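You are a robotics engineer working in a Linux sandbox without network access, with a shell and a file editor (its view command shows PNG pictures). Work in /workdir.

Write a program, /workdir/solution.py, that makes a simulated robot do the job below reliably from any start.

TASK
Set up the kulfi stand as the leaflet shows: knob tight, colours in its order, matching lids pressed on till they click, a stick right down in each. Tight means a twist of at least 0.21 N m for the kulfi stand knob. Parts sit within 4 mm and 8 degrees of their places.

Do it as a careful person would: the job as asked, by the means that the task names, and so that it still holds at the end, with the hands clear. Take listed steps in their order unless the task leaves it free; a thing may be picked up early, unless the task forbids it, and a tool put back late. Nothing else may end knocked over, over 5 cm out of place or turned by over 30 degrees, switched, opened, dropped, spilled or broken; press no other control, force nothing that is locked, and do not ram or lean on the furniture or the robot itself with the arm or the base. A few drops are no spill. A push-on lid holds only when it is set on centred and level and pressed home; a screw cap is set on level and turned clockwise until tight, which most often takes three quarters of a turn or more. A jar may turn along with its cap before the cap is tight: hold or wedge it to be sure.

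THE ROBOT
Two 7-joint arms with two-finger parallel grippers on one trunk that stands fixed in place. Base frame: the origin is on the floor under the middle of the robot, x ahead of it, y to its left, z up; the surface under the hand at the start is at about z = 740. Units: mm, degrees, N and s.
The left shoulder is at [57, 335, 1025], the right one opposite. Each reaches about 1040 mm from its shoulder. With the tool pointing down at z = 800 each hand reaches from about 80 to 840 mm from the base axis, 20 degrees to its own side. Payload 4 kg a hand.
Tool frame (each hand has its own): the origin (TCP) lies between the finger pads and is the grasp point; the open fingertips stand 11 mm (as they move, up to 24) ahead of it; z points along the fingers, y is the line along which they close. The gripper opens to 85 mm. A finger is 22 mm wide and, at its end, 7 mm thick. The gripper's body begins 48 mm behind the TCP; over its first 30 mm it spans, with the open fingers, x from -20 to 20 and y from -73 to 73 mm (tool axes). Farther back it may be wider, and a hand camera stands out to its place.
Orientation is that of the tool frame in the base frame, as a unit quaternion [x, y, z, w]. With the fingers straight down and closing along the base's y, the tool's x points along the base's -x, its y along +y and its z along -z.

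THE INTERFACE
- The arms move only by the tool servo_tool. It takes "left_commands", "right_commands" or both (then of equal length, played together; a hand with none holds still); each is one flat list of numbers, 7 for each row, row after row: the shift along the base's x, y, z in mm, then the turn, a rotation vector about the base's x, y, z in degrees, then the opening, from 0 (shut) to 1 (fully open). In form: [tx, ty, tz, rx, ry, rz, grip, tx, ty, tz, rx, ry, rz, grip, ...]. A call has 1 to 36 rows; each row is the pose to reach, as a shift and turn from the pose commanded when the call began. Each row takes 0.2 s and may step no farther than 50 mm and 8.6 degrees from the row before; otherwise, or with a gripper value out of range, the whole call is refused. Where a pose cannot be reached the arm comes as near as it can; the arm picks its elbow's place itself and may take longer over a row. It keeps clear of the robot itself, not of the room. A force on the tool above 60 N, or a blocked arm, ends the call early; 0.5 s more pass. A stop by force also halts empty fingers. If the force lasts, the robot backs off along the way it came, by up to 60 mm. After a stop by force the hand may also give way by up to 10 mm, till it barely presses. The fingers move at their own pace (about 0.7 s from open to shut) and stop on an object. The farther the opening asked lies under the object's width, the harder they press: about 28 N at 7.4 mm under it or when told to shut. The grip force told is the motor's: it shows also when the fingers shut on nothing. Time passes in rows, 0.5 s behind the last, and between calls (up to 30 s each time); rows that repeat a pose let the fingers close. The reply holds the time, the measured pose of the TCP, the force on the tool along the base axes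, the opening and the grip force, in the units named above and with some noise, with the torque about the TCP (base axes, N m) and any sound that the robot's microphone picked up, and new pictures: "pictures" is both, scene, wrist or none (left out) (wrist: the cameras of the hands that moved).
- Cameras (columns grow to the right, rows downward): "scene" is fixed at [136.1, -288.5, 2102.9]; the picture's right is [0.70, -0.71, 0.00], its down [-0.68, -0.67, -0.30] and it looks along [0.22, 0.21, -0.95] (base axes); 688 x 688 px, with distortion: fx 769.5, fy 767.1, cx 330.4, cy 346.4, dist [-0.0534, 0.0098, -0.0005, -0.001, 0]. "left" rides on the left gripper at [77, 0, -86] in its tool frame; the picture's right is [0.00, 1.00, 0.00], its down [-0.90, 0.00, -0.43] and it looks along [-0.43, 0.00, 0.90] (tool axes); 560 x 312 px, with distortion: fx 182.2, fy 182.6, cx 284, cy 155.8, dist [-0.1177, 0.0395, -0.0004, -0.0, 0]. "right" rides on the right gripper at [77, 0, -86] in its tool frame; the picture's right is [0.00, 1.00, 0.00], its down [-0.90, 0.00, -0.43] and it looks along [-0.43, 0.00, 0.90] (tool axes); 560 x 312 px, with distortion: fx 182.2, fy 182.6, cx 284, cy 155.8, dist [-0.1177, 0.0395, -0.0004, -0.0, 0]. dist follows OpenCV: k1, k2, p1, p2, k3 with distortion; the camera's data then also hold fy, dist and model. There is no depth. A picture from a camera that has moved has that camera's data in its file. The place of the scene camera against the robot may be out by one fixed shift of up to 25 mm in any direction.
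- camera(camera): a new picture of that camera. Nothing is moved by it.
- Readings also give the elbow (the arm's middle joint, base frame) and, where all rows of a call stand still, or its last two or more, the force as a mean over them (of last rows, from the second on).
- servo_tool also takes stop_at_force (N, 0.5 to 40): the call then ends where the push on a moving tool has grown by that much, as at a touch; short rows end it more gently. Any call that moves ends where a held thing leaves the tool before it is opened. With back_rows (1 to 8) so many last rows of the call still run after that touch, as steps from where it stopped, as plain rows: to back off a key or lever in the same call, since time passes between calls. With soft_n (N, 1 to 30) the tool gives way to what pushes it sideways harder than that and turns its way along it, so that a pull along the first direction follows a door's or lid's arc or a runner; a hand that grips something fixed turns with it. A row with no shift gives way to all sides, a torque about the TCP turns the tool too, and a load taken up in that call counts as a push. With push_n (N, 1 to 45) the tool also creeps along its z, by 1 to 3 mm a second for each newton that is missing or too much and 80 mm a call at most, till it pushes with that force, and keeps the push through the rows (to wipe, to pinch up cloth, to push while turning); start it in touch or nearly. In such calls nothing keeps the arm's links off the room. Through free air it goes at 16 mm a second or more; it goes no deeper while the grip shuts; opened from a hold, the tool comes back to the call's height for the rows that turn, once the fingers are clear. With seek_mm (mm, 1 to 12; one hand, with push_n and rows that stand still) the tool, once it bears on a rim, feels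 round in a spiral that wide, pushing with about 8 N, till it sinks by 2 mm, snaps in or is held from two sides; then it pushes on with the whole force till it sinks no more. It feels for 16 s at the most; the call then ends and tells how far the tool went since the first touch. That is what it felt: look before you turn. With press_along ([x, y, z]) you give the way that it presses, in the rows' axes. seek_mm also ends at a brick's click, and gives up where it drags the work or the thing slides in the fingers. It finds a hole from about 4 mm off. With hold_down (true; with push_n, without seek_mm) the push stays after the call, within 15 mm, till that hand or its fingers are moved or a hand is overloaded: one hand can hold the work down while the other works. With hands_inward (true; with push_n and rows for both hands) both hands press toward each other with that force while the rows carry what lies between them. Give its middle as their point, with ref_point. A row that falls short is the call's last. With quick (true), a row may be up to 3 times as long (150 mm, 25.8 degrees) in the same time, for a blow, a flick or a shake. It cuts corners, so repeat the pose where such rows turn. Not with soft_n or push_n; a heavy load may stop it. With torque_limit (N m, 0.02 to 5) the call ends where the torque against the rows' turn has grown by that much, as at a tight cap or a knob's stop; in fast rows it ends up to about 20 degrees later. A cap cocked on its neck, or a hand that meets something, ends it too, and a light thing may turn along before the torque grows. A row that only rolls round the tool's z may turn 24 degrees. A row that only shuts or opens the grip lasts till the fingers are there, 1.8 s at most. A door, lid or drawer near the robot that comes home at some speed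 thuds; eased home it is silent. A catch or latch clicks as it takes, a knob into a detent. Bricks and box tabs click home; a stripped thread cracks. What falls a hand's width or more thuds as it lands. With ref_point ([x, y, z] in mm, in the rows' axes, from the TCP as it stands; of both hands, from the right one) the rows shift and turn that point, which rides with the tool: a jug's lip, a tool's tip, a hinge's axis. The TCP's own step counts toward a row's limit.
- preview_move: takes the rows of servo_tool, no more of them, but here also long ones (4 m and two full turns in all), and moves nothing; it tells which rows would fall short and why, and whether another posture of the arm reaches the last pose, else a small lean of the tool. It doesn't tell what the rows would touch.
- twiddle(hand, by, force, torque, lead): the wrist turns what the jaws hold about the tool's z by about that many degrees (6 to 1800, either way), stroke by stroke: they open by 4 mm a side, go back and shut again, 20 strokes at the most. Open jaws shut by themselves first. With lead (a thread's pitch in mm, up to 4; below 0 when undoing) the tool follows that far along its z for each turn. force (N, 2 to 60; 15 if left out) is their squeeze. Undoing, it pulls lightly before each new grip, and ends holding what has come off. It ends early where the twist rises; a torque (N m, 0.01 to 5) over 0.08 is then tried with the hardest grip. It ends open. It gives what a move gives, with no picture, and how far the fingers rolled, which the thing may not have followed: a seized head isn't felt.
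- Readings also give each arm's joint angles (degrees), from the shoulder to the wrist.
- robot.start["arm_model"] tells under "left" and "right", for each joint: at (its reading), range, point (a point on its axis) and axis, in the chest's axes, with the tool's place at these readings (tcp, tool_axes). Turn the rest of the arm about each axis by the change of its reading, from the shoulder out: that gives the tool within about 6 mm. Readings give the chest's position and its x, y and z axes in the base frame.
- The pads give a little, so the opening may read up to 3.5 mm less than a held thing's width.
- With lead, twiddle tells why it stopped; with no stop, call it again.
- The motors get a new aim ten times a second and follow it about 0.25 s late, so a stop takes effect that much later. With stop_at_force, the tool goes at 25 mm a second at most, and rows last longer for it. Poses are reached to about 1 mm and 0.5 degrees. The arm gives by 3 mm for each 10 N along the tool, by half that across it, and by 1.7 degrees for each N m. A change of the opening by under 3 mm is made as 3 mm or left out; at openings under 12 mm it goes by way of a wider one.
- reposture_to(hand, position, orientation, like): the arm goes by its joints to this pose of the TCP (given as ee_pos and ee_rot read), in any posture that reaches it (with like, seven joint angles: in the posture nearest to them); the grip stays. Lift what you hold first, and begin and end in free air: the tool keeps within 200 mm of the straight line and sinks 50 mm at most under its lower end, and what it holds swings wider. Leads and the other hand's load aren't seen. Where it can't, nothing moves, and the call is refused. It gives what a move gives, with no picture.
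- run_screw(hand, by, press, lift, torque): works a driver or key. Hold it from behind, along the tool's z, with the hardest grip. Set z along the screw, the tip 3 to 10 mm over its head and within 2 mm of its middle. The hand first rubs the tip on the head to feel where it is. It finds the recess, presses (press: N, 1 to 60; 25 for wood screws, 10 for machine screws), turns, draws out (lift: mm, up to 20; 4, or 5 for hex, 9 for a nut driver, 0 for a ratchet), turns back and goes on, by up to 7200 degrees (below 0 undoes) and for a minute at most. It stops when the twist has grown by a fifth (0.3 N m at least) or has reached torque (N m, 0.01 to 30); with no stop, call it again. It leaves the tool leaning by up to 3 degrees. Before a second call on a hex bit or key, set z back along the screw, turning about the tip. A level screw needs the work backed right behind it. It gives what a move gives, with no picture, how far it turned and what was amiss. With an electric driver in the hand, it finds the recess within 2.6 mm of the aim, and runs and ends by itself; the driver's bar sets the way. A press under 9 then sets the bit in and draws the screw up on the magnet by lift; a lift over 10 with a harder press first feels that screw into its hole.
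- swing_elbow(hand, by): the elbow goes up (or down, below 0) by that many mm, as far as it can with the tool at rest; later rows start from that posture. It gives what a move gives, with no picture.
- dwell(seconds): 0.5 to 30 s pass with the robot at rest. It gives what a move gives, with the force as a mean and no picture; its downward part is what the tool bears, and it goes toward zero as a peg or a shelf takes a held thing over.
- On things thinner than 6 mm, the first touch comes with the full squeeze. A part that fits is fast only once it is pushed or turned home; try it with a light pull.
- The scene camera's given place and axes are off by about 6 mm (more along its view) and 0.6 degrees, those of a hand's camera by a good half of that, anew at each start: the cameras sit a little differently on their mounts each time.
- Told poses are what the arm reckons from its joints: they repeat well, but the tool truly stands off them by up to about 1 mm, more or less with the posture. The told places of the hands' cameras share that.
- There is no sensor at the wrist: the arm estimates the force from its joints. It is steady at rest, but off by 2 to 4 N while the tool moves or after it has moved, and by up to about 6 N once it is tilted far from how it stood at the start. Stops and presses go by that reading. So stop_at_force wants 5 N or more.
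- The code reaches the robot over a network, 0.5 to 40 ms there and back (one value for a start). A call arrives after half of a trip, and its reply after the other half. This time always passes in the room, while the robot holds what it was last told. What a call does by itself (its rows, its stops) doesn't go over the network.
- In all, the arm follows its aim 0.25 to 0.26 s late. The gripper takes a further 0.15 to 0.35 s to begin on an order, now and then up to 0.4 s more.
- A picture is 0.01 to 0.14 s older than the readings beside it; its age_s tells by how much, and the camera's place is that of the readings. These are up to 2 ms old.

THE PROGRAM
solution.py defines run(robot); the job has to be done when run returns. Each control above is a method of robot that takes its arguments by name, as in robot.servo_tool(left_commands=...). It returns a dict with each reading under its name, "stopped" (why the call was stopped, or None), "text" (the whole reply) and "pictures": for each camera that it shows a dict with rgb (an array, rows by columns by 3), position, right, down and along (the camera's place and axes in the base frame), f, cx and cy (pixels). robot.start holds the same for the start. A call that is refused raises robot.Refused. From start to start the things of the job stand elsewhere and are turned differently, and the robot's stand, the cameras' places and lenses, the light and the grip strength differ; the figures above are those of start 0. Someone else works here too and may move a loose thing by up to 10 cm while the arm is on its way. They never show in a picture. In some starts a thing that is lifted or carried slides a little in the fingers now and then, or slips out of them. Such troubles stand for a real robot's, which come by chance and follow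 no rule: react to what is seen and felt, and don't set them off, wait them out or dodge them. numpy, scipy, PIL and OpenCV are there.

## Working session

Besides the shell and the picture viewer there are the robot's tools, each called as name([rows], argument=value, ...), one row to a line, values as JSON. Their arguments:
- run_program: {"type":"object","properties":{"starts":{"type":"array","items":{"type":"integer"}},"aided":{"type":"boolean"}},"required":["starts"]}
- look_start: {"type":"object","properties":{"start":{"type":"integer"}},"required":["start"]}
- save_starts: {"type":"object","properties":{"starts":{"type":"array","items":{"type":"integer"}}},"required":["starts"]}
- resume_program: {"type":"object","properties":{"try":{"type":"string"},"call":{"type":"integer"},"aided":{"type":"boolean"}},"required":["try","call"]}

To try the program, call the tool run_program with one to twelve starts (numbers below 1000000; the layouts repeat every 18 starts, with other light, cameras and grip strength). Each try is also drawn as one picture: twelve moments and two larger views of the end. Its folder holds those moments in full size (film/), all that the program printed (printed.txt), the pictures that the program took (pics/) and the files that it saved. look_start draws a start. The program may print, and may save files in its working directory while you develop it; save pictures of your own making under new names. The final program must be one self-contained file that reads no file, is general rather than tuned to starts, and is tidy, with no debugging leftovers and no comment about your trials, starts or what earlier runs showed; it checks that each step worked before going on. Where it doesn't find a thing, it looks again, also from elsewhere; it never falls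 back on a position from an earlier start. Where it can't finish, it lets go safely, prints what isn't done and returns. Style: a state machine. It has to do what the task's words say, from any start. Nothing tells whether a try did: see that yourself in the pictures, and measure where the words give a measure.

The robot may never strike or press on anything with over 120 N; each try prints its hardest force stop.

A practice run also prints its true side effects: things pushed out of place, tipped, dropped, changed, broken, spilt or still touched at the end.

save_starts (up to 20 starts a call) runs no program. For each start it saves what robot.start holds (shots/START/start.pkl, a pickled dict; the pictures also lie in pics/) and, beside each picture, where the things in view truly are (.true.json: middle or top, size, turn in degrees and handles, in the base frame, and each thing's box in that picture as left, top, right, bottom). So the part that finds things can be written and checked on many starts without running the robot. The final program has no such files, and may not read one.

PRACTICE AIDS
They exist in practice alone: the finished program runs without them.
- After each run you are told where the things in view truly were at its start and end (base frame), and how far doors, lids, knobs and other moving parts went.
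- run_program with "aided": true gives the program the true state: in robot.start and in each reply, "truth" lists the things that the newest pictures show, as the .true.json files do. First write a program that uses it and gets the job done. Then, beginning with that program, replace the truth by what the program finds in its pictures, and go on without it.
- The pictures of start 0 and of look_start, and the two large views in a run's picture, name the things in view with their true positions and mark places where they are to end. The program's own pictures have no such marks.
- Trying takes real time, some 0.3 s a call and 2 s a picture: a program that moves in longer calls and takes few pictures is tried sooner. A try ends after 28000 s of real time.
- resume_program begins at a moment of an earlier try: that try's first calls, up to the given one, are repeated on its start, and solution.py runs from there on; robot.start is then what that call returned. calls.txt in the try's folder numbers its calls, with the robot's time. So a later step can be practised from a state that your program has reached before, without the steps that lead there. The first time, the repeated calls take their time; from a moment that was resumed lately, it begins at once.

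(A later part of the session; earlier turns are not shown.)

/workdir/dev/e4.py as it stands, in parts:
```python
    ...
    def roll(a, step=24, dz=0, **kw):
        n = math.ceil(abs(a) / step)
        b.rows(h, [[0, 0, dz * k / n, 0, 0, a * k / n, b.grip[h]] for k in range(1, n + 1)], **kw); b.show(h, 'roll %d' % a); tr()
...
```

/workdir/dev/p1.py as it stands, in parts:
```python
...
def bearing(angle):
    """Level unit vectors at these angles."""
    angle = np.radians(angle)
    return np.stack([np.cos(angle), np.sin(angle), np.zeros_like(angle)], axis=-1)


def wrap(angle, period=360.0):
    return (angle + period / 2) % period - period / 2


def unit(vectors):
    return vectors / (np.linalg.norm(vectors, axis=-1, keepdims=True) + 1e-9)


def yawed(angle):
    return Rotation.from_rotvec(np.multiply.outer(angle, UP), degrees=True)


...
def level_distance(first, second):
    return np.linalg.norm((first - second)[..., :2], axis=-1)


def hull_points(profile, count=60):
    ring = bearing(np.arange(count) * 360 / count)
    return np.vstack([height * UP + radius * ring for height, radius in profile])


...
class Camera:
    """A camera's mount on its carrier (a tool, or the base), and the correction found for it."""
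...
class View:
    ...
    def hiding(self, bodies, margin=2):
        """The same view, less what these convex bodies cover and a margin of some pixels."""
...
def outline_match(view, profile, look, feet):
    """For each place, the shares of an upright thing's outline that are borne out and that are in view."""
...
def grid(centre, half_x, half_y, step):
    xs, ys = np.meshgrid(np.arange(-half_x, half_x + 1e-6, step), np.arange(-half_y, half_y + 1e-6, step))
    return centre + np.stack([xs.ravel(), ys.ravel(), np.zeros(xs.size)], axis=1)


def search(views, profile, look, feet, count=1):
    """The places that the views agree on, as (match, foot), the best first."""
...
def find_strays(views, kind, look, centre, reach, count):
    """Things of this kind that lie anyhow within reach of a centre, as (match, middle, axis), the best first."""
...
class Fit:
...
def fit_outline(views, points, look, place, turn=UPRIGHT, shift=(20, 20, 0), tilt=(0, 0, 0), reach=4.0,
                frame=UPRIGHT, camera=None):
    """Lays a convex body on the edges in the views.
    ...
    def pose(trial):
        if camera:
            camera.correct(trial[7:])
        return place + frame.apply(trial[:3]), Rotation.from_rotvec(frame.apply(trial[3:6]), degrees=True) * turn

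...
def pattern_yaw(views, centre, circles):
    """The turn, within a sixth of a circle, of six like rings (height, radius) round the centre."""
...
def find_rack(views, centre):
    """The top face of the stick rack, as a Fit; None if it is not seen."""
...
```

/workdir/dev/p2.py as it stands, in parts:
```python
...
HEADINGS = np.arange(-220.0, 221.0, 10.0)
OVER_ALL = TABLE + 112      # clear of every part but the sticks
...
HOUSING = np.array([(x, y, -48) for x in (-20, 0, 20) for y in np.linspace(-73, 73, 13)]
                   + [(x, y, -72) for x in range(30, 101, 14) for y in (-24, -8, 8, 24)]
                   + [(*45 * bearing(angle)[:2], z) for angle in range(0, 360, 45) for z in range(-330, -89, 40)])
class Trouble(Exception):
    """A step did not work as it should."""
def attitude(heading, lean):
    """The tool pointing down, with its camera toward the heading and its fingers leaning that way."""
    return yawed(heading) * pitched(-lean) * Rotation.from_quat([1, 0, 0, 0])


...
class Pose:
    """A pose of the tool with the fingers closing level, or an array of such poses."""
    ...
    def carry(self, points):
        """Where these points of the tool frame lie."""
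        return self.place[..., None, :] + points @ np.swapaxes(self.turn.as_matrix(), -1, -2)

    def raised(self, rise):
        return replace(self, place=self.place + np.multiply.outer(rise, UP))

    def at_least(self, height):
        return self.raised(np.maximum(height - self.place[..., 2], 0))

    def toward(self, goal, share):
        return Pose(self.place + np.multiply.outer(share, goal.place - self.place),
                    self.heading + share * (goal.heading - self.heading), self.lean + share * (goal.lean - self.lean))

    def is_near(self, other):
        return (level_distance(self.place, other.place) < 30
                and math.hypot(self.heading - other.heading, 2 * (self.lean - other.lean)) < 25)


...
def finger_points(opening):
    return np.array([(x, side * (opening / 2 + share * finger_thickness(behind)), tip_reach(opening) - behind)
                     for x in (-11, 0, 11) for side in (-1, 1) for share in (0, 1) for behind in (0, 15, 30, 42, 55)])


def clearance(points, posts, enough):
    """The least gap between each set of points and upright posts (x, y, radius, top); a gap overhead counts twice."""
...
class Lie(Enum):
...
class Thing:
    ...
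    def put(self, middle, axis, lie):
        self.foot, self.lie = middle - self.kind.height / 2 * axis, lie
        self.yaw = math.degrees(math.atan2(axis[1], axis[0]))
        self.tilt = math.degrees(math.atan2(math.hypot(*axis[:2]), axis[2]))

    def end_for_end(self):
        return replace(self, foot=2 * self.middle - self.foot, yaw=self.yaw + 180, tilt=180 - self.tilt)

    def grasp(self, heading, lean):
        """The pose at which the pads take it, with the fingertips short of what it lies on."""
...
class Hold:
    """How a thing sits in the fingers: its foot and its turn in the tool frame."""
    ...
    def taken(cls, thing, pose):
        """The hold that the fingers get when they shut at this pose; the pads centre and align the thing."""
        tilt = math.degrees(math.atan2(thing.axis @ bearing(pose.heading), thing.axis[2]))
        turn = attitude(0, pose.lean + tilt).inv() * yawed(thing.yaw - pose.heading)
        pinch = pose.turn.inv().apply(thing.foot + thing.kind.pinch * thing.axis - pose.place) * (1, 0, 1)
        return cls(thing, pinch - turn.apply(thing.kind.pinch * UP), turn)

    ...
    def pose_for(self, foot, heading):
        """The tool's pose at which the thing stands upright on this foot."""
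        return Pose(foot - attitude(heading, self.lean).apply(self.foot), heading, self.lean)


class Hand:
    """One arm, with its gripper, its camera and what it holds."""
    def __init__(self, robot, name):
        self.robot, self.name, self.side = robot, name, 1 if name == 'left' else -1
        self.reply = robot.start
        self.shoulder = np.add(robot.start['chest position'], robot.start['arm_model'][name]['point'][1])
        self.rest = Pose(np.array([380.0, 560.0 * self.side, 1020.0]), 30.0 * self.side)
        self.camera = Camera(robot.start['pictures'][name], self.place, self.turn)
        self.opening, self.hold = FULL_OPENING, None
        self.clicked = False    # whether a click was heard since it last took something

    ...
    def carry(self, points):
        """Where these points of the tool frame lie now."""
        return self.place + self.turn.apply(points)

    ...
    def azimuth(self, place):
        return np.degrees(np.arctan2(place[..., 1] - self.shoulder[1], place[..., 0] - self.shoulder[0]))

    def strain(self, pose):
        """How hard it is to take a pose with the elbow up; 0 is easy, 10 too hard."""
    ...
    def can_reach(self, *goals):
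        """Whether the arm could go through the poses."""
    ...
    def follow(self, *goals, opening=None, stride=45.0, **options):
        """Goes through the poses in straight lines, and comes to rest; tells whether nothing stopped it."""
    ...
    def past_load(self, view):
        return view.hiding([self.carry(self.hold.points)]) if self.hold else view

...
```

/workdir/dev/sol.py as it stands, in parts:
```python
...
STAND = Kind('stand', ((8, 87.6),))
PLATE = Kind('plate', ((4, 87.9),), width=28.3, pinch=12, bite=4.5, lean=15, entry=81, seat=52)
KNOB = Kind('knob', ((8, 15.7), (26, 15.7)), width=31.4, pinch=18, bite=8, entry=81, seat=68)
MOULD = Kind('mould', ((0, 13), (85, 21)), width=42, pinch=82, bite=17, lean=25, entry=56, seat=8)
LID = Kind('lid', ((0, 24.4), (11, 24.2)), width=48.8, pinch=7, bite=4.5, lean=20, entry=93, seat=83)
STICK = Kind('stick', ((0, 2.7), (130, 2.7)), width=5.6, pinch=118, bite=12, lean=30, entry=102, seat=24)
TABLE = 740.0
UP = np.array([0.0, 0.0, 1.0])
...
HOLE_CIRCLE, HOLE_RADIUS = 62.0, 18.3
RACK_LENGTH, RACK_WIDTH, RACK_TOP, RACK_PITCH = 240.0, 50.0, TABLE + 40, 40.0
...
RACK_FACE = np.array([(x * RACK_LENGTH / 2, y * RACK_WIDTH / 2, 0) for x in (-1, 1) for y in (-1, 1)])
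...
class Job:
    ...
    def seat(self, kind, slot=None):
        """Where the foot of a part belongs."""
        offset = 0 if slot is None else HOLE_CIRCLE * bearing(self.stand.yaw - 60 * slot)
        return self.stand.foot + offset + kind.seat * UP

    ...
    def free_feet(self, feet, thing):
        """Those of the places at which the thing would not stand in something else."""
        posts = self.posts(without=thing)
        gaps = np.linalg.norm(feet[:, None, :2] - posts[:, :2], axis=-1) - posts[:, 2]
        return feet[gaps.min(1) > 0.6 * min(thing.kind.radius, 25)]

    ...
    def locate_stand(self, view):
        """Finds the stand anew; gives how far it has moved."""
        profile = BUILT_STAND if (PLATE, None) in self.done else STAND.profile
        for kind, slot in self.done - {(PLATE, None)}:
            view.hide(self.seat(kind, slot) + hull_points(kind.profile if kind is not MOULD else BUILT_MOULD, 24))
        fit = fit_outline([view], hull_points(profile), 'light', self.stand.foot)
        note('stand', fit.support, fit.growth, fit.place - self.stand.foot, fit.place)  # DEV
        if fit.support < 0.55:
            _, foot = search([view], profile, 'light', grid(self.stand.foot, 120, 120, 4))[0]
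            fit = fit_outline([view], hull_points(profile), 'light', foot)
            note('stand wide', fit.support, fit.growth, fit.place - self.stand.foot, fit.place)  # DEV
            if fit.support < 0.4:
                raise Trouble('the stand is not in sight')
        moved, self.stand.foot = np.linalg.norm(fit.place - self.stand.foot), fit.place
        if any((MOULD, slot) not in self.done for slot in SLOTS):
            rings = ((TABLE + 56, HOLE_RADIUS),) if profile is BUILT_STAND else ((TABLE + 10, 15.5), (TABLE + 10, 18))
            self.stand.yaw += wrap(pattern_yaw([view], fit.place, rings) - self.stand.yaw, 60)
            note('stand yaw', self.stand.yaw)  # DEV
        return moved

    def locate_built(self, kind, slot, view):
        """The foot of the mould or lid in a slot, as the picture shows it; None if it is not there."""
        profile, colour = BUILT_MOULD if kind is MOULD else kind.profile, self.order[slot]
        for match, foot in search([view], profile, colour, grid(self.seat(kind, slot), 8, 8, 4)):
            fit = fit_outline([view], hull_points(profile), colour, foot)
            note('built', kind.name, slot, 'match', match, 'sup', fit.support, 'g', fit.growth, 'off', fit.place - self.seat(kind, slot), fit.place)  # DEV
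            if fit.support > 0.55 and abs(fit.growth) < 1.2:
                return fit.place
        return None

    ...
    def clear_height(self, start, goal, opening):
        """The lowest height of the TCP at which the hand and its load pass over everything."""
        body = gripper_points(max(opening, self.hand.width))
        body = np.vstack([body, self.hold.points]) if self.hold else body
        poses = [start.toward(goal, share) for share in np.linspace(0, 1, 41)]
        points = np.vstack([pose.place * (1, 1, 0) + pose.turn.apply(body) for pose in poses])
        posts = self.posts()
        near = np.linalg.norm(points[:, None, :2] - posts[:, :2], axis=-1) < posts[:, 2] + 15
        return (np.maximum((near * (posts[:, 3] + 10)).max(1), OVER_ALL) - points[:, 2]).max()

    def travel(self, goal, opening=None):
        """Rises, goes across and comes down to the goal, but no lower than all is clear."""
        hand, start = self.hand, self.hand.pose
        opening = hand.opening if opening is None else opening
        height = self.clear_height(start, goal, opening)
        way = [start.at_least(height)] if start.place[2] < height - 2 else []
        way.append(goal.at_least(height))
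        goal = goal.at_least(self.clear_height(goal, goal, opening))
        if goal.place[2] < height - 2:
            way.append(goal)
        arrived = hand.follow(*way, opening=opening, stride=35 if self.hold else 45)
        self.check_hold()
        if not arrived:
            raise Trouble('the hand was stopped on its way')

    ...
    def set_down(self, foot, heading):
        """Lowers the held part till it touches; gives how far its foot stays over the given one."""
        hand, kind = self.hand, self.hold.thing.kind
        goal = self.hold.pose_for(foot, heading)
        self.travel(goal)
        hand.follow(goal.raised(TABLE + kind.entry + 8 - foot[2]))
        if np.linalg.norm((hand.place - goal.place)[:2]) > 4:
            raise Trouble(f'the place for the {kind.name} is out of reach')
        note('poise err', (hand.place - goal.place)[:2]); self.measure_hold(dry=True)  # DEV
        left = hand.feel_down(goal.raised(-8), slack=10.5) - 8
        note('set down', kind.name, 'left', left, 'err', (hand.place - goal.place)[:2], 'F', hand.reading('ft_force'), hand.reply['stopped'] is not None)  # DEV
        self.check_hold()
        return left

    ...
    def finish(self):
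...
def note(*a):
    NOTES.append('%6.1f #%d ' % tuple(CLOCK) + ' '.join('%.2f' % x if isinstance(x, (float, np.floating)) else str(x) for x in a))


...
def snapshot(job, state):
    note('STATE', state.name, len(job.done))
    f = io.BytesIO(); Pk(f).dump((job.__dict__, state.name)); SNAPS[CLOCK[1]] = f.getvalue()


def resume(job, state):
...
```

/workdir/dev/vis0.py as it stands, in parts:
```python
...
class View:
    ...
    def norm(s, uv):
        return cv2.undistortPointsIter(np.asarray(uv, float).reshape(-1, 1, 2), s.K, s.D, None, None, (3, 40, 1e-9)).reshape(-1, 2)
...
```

```bash
cd /workdir/dev; cat > p3.py <<'E'


# ---------------------------------------------------------------------------------------------
# The job

SLOTS = range(6)            # the stand's holes, clockwise from the far left
STEPS = [(PLATE, None), (KNOB, None)] + [(kind, slot) for kind in (MOULD, LID, STICK) for slot in SLOTS]
SUPPORT = {LID: MOULD, STICK: LID}
BUILT_STAND = ((8, 87.6), (56, 87.9))
BUILT_MOULD = ((48, 18.2), (73, 21), (85, 21))
STAND_RINGS = ((TABLE + 10, 15.5), (TABLE + 10, 18))
PLATE_HOLES = ((TABLE + PLATE.seat + PLATE.height, HOLE_RADIUS),)
WORK_AREA = (290, 600)      # how far the parts may lie ahead of or behind the stand, and to either side
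THREAD_PITCH = 1.25
TIGHT = 0.3                 # over what is asked, as the reading is coarse
PATIENCE = 12               # entries into one state without a step being done
SEARCHES = 3                # surveys in a row for a part that does not turn up


class State(Enum):
    UNFOLD = auto()
    SURVEY = auto()
    HUNT = auto()
    FETCH = auto()
    PLACE = auto()
    CHECK_PLATE = auto()
    TIGHTEN = auto()
    CHECK_MOULD = auto()
    PRESS_LID = auto()
    PUSH_STICK = auto()
    SET_ASIDE = auto()
    DONE = auto()
    GIVE_UP = auto()


FINISHING = {PLATE: State.CHECK_PLATE, KNOB: State.TIGHTEN, MOULD: State.CHECK_MOULD, LID: State.PRESS_LID,
             STICK: State.PUSH_STICK}


@dataclass
class Option:
    """A pose that a hand might take; for a pick also the thing, and the step it serves (None: it goes aside)."""
    cost: float
    hand: Hand
    pose: Pose
    thing: Thing = None
    step: tuple = None


class Table:
    """What is known to stand on the table, and how that is kept up to date from pictures."""

    def __init__(self):
        self.stand = self.rack = self.leaflet = self.order = None
        self.loose, self.done = [], set()

    def look(self, kind, slot):
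        return {PLATE: 'light', KNOB: 'dark', STICK: 'cane'}.get(kind) or self.order[slot]

    def seat(self, kind, slot):
        """Where the foot of a part belongs."""
        offset = 0 if slot is None else HOLE_CIRCLE * bearing(self.stand.yaw - 60 * slot)
        return self.stand.foot + offset + kind.seat * UP

    def open_steps(self, thing=None):
        """The steps still to do, or those of them that the thing would serve."""
        return [step for step in STEPS if step not in self.done
                and (thing is None or (step[0], self.look(*step)) == (thing.kind, thing.look))]

    def built(self, steps):
        return [Thing(kind, self.look(kind, slot), self.seat(kind, slot)) for kind, slot in steps]

    def rack_holes(self):
        return self.rack.place + self.rack.turn.apply([((k - 2.5) * RACK_PITCH, 0, -32) for k in range(6)])

    def posts(self, without=None, step=None):
        """Everything as upright posts (x, y, radius, top), but for one loose thing and what a step builds on."""
        if not self.stand:
            return np.zeros((1, 4))
        things = [self.stand] + [thing for thing in self.loose if thing.known and thing is not without]
        things += self.built(done for done in self.done if not step or done[1] is None or done[1] != step[1])
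        posts = [post for thing in things for post in thing.posts]
        if not step or step[1] is not None:
            posts.append((*self.stand.foot[:2], 10, TABLE + PLATE.entry))
        if self.rack:
            posts += [(*hole[:2], 0.64 * RACK_WIDTH, RACK_TOP) for hole in self.rack_holes()]
        if self.leaflet is not None:
            sides = np.linspace(self.leaflet[:2], self.leaflet[2:], 4)
            posts += [(x + 25, y, 28, min(z + 90, self.leaflet[3, 2])) for side in sides for x, y, z in np.linspace(*side, 13)]
        return np.array(posts)

    def free_feet(self, feet, thing):
        """Those of the places at which the thing would not stand in something else."""
        posts = self.posts(without=thing)
        return feet[clearance(feet[:, None], posts + (0, 0, 0, 100), 20) > 0.6 * min(thing.kind.radius, 25)]

    def free_spots(self, thing, side):
        """Some places well inside the table's edges on one side, each with the room that it leaves round the thing."""
        spots = grid(np.array([self.stand.foot[0], 240 * side, TABLE]), 100, 220, 20)
        room = clearance(spots[:, None], self.posts(without=thing) + (0, 0, 0, 200), 200) - thing.kind.size
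        merit, chosen = np.minimum(room, 90) - level_distance(spots, np.array([560, 220 * side, 0])) / 10, []
        for _ in range(4):
            chosen.append(merit.argmax())
            merit[level_distance(spots, spots[chosen[-1]]) < 70] = -np.inf
        return spots[chosen], room[chosen]

    def unexplained(self, views):
        """The views less the leaflet and all small things that are accounted for."""
        things = [thing for thing in self.loose if thing.known] + self.built(self.done)
        bodies = [self.leaflet] + [thing.points for thing in things if thing.kind is not PLATE]
        return [view.hiding(bodies, 1) for view in views]

    def locate(self, thing, view, reach):
        """Finds an upright thing anew within reach of where it was; tells whether it is there."""
        feet = self.free_feet(grid(thing.foot, reach, reach, 4), thing)
        for match, foot in search([view], thing.kind.profile, thing.look, feet, count=2):
            fit = fit_outline([view], hull_points(thing.kind.profile), thing.look, foot)
            note('locate', thing.kind.name, thing.look, reach, 'match', match, 'sup', fit.support, 'g', fit.growth, 'moved', fit.place - thing.foot, 'at', fit.place)  # DEV
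            if min(match, fit.support) > 0.45 and match + fit.support > 1.1 and abs(fit.growth) < 1.2:
                thing.foot = fit.place
                if thing.kind is PLATE:
                    thing.yaw = pattern_yaw([view], fit.place, ((TABLE + PLATE.height, HOLE_RADIUS),))
                return True
        return False

    def locate_round(self, thing, view, reach):
        """Finds a thing, and those round it, anew; gives the farthest that one has moved, or None if it is gone."""
        before = {other: other.foot for other in self.loose if other.lie is Lie.READY}
        if thing.kind is STICK:
            found = self.locate_rack([view])
        else:
            found = self.locate(thing, view, 8) or self.locate(thing, view, reach)
        for other in before:
            if other is not thing and other.kind is not STICK and level_distance(other.foot, thing.foot) < 220:
                borne_out, in_view = outline_match(view, other.kind.profile, other.look, other.foot[None])[:, 0]
                if in_view > 0.7 and borne_out < 0.2:
                    self.locate(other, view, reach)
        return max(level_distance(other.foot, foot) for other, foot in before.items()) if found else None

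    def locate_rack(self, views):
        """Finds the rack anew, and the sticks in it along with it; tells whether it is in view."""
        known = self.rack
        rack = known and fit_outline(views, RACK_FACE, 'wood', known.place, known.turn, tilt=(0, 0, 5), reach=5)
        if not rack or rack.support < 0.55:
            rack = find_rack(views, self.stand.foot)
        if rack: note('rack', rack.support, rack.place - (known or rack).place, (rack.turn * (known or rack).turn.inv()).as_rotvec(degrees=True)[2])  # DEV
        if not rack or rack.support < (0.55 if len(views) == 1 else 0.3):
            return False
        if known and (rack.turn * known.turn.inv()).magnitude() > math.pi / 2:
            rack.turn = yawed(180) * rack.turn
        racked = [(thing, level_distance(self.rack_holes(), thing.foot).argmin()) for thing in self.loose
                  if thing.kind is STICK and thing.lie is Lie.READY]
        self.rack = rack
        for stick, hole in racked:
            stick.foot = self.rack_holes()[hole]
        return True

    def locate_stand(self, views):
        """Finds the stand anew; gives how far it has moved."""
        profile, rings = (BUILT_STAND, PLATE_HOLES) if self.done else (STAND.profile, STAND_RINGS)
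        bodies = [thing.foot + hull_points(BUILT_MOULD if thing.kind is MOULD else thing.kind.profile, 24)
                  for thing in self.built(self.done) if thing.kind is not PLATE]
        bare = [view.hiding(bodies) for view in views]
        fit = fit_outline(bare, hull_points(profile), 'light', self.stand.foot)
        note('stand', fit.support, fit.growth, fit.place - self.stand.foot, fit.place)  # DEV
        if fit.support < 0.55:
            _, foot = search(views, profile, 'light', grid(self.stand.foot, 120, 120, 4))[0]
            bare = [view.hiding([body + foot - self.stand.foot for body in bodies]) for view in views]
            fit = fit_outline(bare, hull_points(profile), 'light', foot)
            note('stand wide', fit.support, fit.growth, fit.place - self.stand.foot, fit.place)  # DEV
            if fit.support < 0.4:
                raise Trouble('the stand is not in sight')
        moved, self.stand.foot = level_distance(fit.place, self.stand.foot), fit.place
        filled = {slot: self.order[slot] for kind, slot in self.done if kind is MOULD}
        if filled and (moved > 4 or len(filled) == len(SLOTS)):
            self.stand.yaw += colour_turn(views, self.stand.foot, {self.stand.yaw - 60 * slot: colour for slot, colour in filled.items()})
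        if len(filled) < len(SLOTS):
            self.stand.yaw += wrap(pattern_yaw(bare, fit.place, rings) - self.stand.yaw, 60)
        note('stand yaw', self.stand.yaw)  # DEV
        return moved

    def locate_built(self, kind, slot, view):
        """The foot of the mould or lid in a slot, as the picture shows it; None if it is not there."""
        profile, colour = BUILT_MOULD if kind is MOULD else kind.profile, self.order[slot]
        for match, foot in search([view], profile, colour, grid(self.seat(kind, slot), 8, 8, 4)):
            fit = fit_outline([view], hull_points(profile), colour, foot)
            note('built', kind.name, slot, 'match', match, 'sup', fit.support, 'g', fit.growth, 'off', fit.place - self.seat(kind, slot), fit.place)  # DEV
            if fit.support > 0.5 and abs(fit.growth) < 1.2:
                return fit.place
        return None

    def take_stock(self, views):
        """Lists the loose parts: a part that is not seen upright counts as lost."""
        self.loose = [Thing(STICK, 'cane', hole) for hole in self.rack_holes()]
        needed = Counter((kind, self.look(kind, slot)) for kind, slot in STEPS if kind is not STICK)
        feet = grid(self.stand.foot * (1, 0, 1), *WORK_AREA, 4)
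        for kind, look in sorted(needed, key=lambda entry: -entry[0].size):
            things = [Thing(kind, look, self.stand.foot, lie=Lie.LOST) for _ in range(needed[kind, look])]
            found = search(views, kind.profile, look, self.free_feet(feet, things[0]), count=len(things))
            note('stock', kind.name, look, [(round(float(m), 2), p[:2].round().tolist()) for m, p in found])  # DEV
            for thing, (match, foot) in zip(things, found):
                thing.foot, thing.lie = foot, Lie.READY if match > 0.5 else Lie.LOST
            self.loose += things

    def check_stock(self, views):
        """Counts as lost whatever is not seen upright in its place."""
        for thing in self.loose:
            if thing.lie is not Lie.READY:
                thing.lie = Lie.LOST
            elif thing.kind is not STICK:
                match, foot = (search(views, thing.kind.profile, thing.look, grid(thing.foot, 8, 8, 4)) or [(0, None)])[0]
                note('check', thing.kind.name, thing.look, match, thing.foot[:2].round())  # DEV
                thing.foot, thing.lie = (foot, Lie.READY) if match > 0.55 else (thing.foot, Lie.LOST)

    def guesses(self, thing, views):
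        """Places at which to look for a lost thing, the likeliest first."""
        kind, views, centre = thing.kind, self.unexplained(views), self.stand.foot * (1, 0, 1)
        found = [(match, middle) for match, middle, _ in find_strays(views, kind, thing.look, centre, WORK_AREA, 4)]
        if kind is not STICK:
            found += search(views, kind.profile, thing.look, self.free_feet(grid(centre, *WORK_AREA, 4), thing), count=2)
        found.append((0.55, thing.middle * (1, 1, 0) + (TABLE + 20) * UP))
        note('guesses', kind.name, thing.look, 'last', thing.middle.round(), [(round(float(m), 2), p.round().tolist()) for m, p in found])  # DEV
        places = []
        for _, place in sorted(found, key=lambda entry: level_distance(entry[1], thing.middle) / 800 - entry[0]):
            if all(level_distance(place, other) > 60 for other in places):
                places.append(place)
        return places[:4]

    def make_out(self, thing, views, place):
        """How well close views show a lost thing near a place, and how it lies: (match, middle, axis)."""
        kind, views = thing.kind, self.unexplained(views)
        for match, middle, axis in find_strays(views, kind, thing.look, place, (90, 90), 2):
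            note('made out', match, middle, axis)  # DEV
            if kind in (PLATE, MOULD, LID):
                turn = Rotation.align_vectors([axis], [UP])[0]
                fit = fit_outline(views, hull_points(kind.profile) - kind.height / 2 * UP, thing.look, middle, turn,
                                  shift=(5, 5, 5), tilt=(8, 8, 0), frame=turn)
                note('refined', fit.support, fit.growth, fit.place, fit.turn.apply(UP))  # DEV
                middle, axis = (fit.place, fit.turn.apply(UP)) if fit.support > 0.5 else (middle, axis)
            if kind is not PLATE or np.linalg.norm(middle - self.stand.foot) > 25:
                return match, middle, axis
        return 0.0, None, None

    def enter(self, thing, middle, axis):
        """Notes how a thing lies, rounded to what is likely; gives the step on whose seat it stands, if any."""
        kind = thing.kind
        if kind in (PLATE, STICK) and axis[2] < 0:
            axis = -axis
        if max(kind.radius, 25) * math.hypot(*axis[:2]) < 5.5:
            axis = np.sign(axis[2]) * UP
        elif kind is STICK and axis[2] < 0.06:
            axis = unit(axis * (1, 1, 0))
        thing.put(middle, axis, Lie.ASTRAY)
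        over_table = thing.points[:, 2].min() - (PLATE.height if kind is PLATE else 0) - TABLE
        if over_table < 5:
            thing.foot = thing.foot - over_table * UP
        if thing.tilt > 0:
            return None
        if kind is STICK and level_distance(self.rack_holes(), middle).min() < 8:
            thing.foot, thing.lie = min(self.rack_holes(), key=lambda hole: level_distance(hole, middle)), Lie.READY
        elif kind is not STICK and over_table < 5:
            thing.lie = Lie.READY
        return next((step for step in self.open_steps(thing) if level_distance(self.seat(*step), middle) < 7
                     and abs(thing.foot[2] - self.seat(*step)[2]) < kind.slack + 8), None)


class Job:
    """The state machine."""

    def __init__(self, robot):
        self.robot, self.table = robot, Table()
        self.hands = [Hand(robot, 'right'), Hand(robot, 'left')]
        self.hand = self.hands[0]
        self.scene_camera = Camera(robot.start['pictures']['scene'])
        self.stand_for = {}         # the stand as each hand measured it from four sides
        self.overview = []          # the pictures of the last survey
        self.part = self.step = None
        self.misses = []            # hands and poses that failed in this step
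        self.searches = 0
        self.entries = Counter()

    def run(self):
        actions = {State.UNFOLD: self.unfold, State.SURVEY: self.survey, State.HUNT: self.hunt, State.FETCH: self.fetch,
                   State.PLACE: self.place, State.CHECK_PLATE: self.check_plate, State.TIGHTEN: self.tighten,
                   State.CHECK_MOULD: self.check_mould, State.PRESS_LID: self.press_lid,
                   State.PUSH_STICK: self.push_stick, State.SET_ASIDE: self.set_aside}
        state = State.UNFOLD
        state = resume(self, state)  # DEV
        while state in actions:
            snapshot(self, state)  # DEV
            self.entries[state] += 1
            try:
                state = actions[state]() if self.entries[state] <= PATIENCE else State.GIVE_UP
            except (Trouble, self.robot.Refused) as trouble:
                print(f'{state.name}: {trouble}')
                state = State.SET_ASIDE
        self.finish()

    # Getting about

    def use(self, hand):
        if hand is not self.hand:
            self.travel(self.hand.rest)
            self.hand = hand

    def clear_height(self, start, goal, opening):
        """The lowest height of the TCP at which the hand and its load pass over everything."""
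        path = start.toward(goal, np.linspace(0, 1, 41))
        points = (path.carry(self.hand.points(opening)) - path.place[:, None] * UP).reshape(-1, 3)
        heights = np.full(len(points), OVER_ALL)
        for post in self.table.posts():
            if post[3] + 10 > OVER_ALL:
                heights = np.maximum(heights, (level_distance(points, post[:3]) < post[2] + 15) * (post[3] + 10))
        return (heights - points[:, 2]).max()

    def route(self, goal, opening):
        """Poses that rise, go across and come down to the goal, but no lower than all is clear."""
        start = self.hand.pose
        height = self.clear_height(start, goal, opening)
        lowest = goal.at_least(self.clear_height(goal, goal, opening))
        return ([start.at_least(height)] * bool(start.place[2] < height - 2) + [goal.at_least(height)]
                + [lowest] * bool(lowest.place[2] < height - 2))

    def travel(self, goal, opening=None):
        hand = self.hand
        opening = hand.opening if opening is None else opening
        if not hand.follow(*self.route(goal, opening), opening=opening, stride=35 if hand.hold else 45):
            raise Trouble('the hand was stopped on its way')

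    def view(self):
        return self.hand.past_load(self.hand.view())

    # Choosing poses

    def awkwardness(self, hand, poses, opening, posts):
        """For each pose, how hard it is to reach, to rise from it and to keep clear of the posts and the table."""
        fingers, housing = poses.carry(finger_points(opening)), poses.carry(HOUSING)
        gaps = np.minimum.reduce([clearance(fingers, posts, 14), clearance(housing, posts, 14),
                                  2 * (housing[..., 2].min(-1) - TABLE)])
        return np.maximum(hand.strain(poses), hand.strain(poses.raised(110))) + 10 * (1 - gaps / 14) ** 2

    def easiest(self, options):
        """The cheapest option that the arm can reach and that is not like one that failed; takes up its hand."""
        def misses(option):
            return sum(hand is option.hand and pose.is_near(option.pose) for hand, pose in self.misses)

        options = sorted(options, key=lambda option: option.cost)[:200]
        for _ in range(PATIENCE if options else 0):
            best = min(options, key=lambda option: option.cost + 6 * misses(option))
            self.use(best.hand)
            if best.hand.can_reach(*self.route(best.pose, best.hand.opening), best.pose):
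                return best
            note('out of reach', best.hand.name, best.cost, best.pose)  # DEV
            self.misses += [(best.hand, best.pose)] * 3
        raise Trouble('no pose is within reach')

    def picks(self, thing, hand):
        """The poses at which a thing is easiest to take, for each lean."""
        kind = thing.kind
        leans = np.arange(-min(kind.lean, 20), kind.lean + 1, 5) if thing.lie is Lie.READY else np.arange(-45, 66, 5)
        poses = thing.grasp(*map(np.ravel, np.meshgrid(HEADINGS, leans)))
        askew = np.degrees(np.arcsin(bearing(poses.heading + 90) @ thing.axis))
        costs = self.awkwardness(hand, poses, kind.width + 14, self.table.posts(without=thing))
        costs += (askew / 10) ** 2 + (poses.lean / 60) ** 2
        best = (costs <= np.roll(costs, 1)) & (costs <= np.roll(costs, -1)) & (costs < min(costs.min() + 15, 60))
        return [Option(costs[k], hand, poses[k], thing) for k in np.flatnonzero(best)]

    def seatings(self, hand, hold, step, heading):
        """The poses at which a held thing stands on its seat, coming from this heading."""
        poses = hold.pose_for(self.table.seat(*step), HEADINGS)
        costs = self.awkwardness(hand, poses, step[0].width + 9, self.table.posts(hold.thing, step))
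        return poses, costs + (hold.lean / 15) ** 2 + np.abs(HEADINGS - heading) / 200

    def restings(self, hand, hold):
        """The poses at which a held thing may be let go on a free spot, best upright, else across the arm."""
        kind = hold.thing.kind
        spots, room = self.table.free_spots(hold.thing, hand.side)
        rests = {(wrap(hold.lean + sign * tilt), tilt, cost) for tilt, cost in kind.rests for sign in (1, -1)}
        choices = [(spot, heading, *rest) for spot in range(len(spots)) for heading in HEADINGS[::2]
                   for rest in rests if -50 < rest[0] < 86] or [(0, 0, 0, 0, 50)]
        spot, heading, lean, tilt, costs = map(np.array, zip(*choices))
        poses = Pose(spots[spot] - attitude(heading, lean).apply(hold.middle), heading, lean)
        resting = TABLE + (PLATE.height if kind is PLATE else 0) - poses.carry(hold.points)[..., 2].min(1)
        fall = np.maximum.reduce([TABLE + 6 - poses.carry(HOUSING)[..., 2].min(1),
                                  TABLE - poses.carry(finger_points(kind.width))[..., 2].min(1), resting]) - resting
        poses = poses.raised(resting + fall)
        radial = np.cos(np.radians(heading - hand.azimuth(poses.place))) ** 2
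        return poses, (costs + self.awkwardness(hand, poses, kind.width + 14, self.table.posts(without=hold.thing))
                       + 10 * np.maximum(1 - room[spot] / 50, 0) ** 2 + fall / 4 + (lean / 60) ** 2 + 3 * radial * (tilt > 80))

    def plan(self, things):
        """The easiest way to go on with one of the things. One that lies astray goes first, and but for a stick aside."""
        table, options = self.table, []
        things = [(thing, thing) for thing in things]
        things += [(thing, thing.end_for_end()) for thing, _ in things if thing.kind is STICK and thing.tilt > 60]
        for (thing, shape), hand in itertools.product(things, self.hands):
            table.loose[table.loose.index(thing)] = shape
            kind, astray = shape.kind, shape.lie is Lie.ASTRAY
            steps = sorted(table.open_steps(shape), key=lambda step: -level_distance(table.seat(*step), self.hands[0].shoulder))
            for pick in self.picks(shape, hand):
                hold = Hold.taken(shape, pick.pose)
                pick.cost += level_distance(shape.foot, table.stand.foot) / 200 + 0.8 * (hand is not self.hand) - 8 * astray
                if astray:
                    options.append(replace(pick, cost=pick.cost + self.restings(hand, hold)[1].min()))
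                if not astray or kind is STICK and abs(hold.lean) <= kind.lean:
                    options += [replace(pick, cost=pick.cost + self.seatings(hand, hold, step, pick.pose.heading)[1].min(), step=step)
                                for step in (steps if astray else steps[:1])]
            table.loose[table.loose.index(shape)] = thing
        return self.easiest(options)
E
echo
```

```text
(no output)
```

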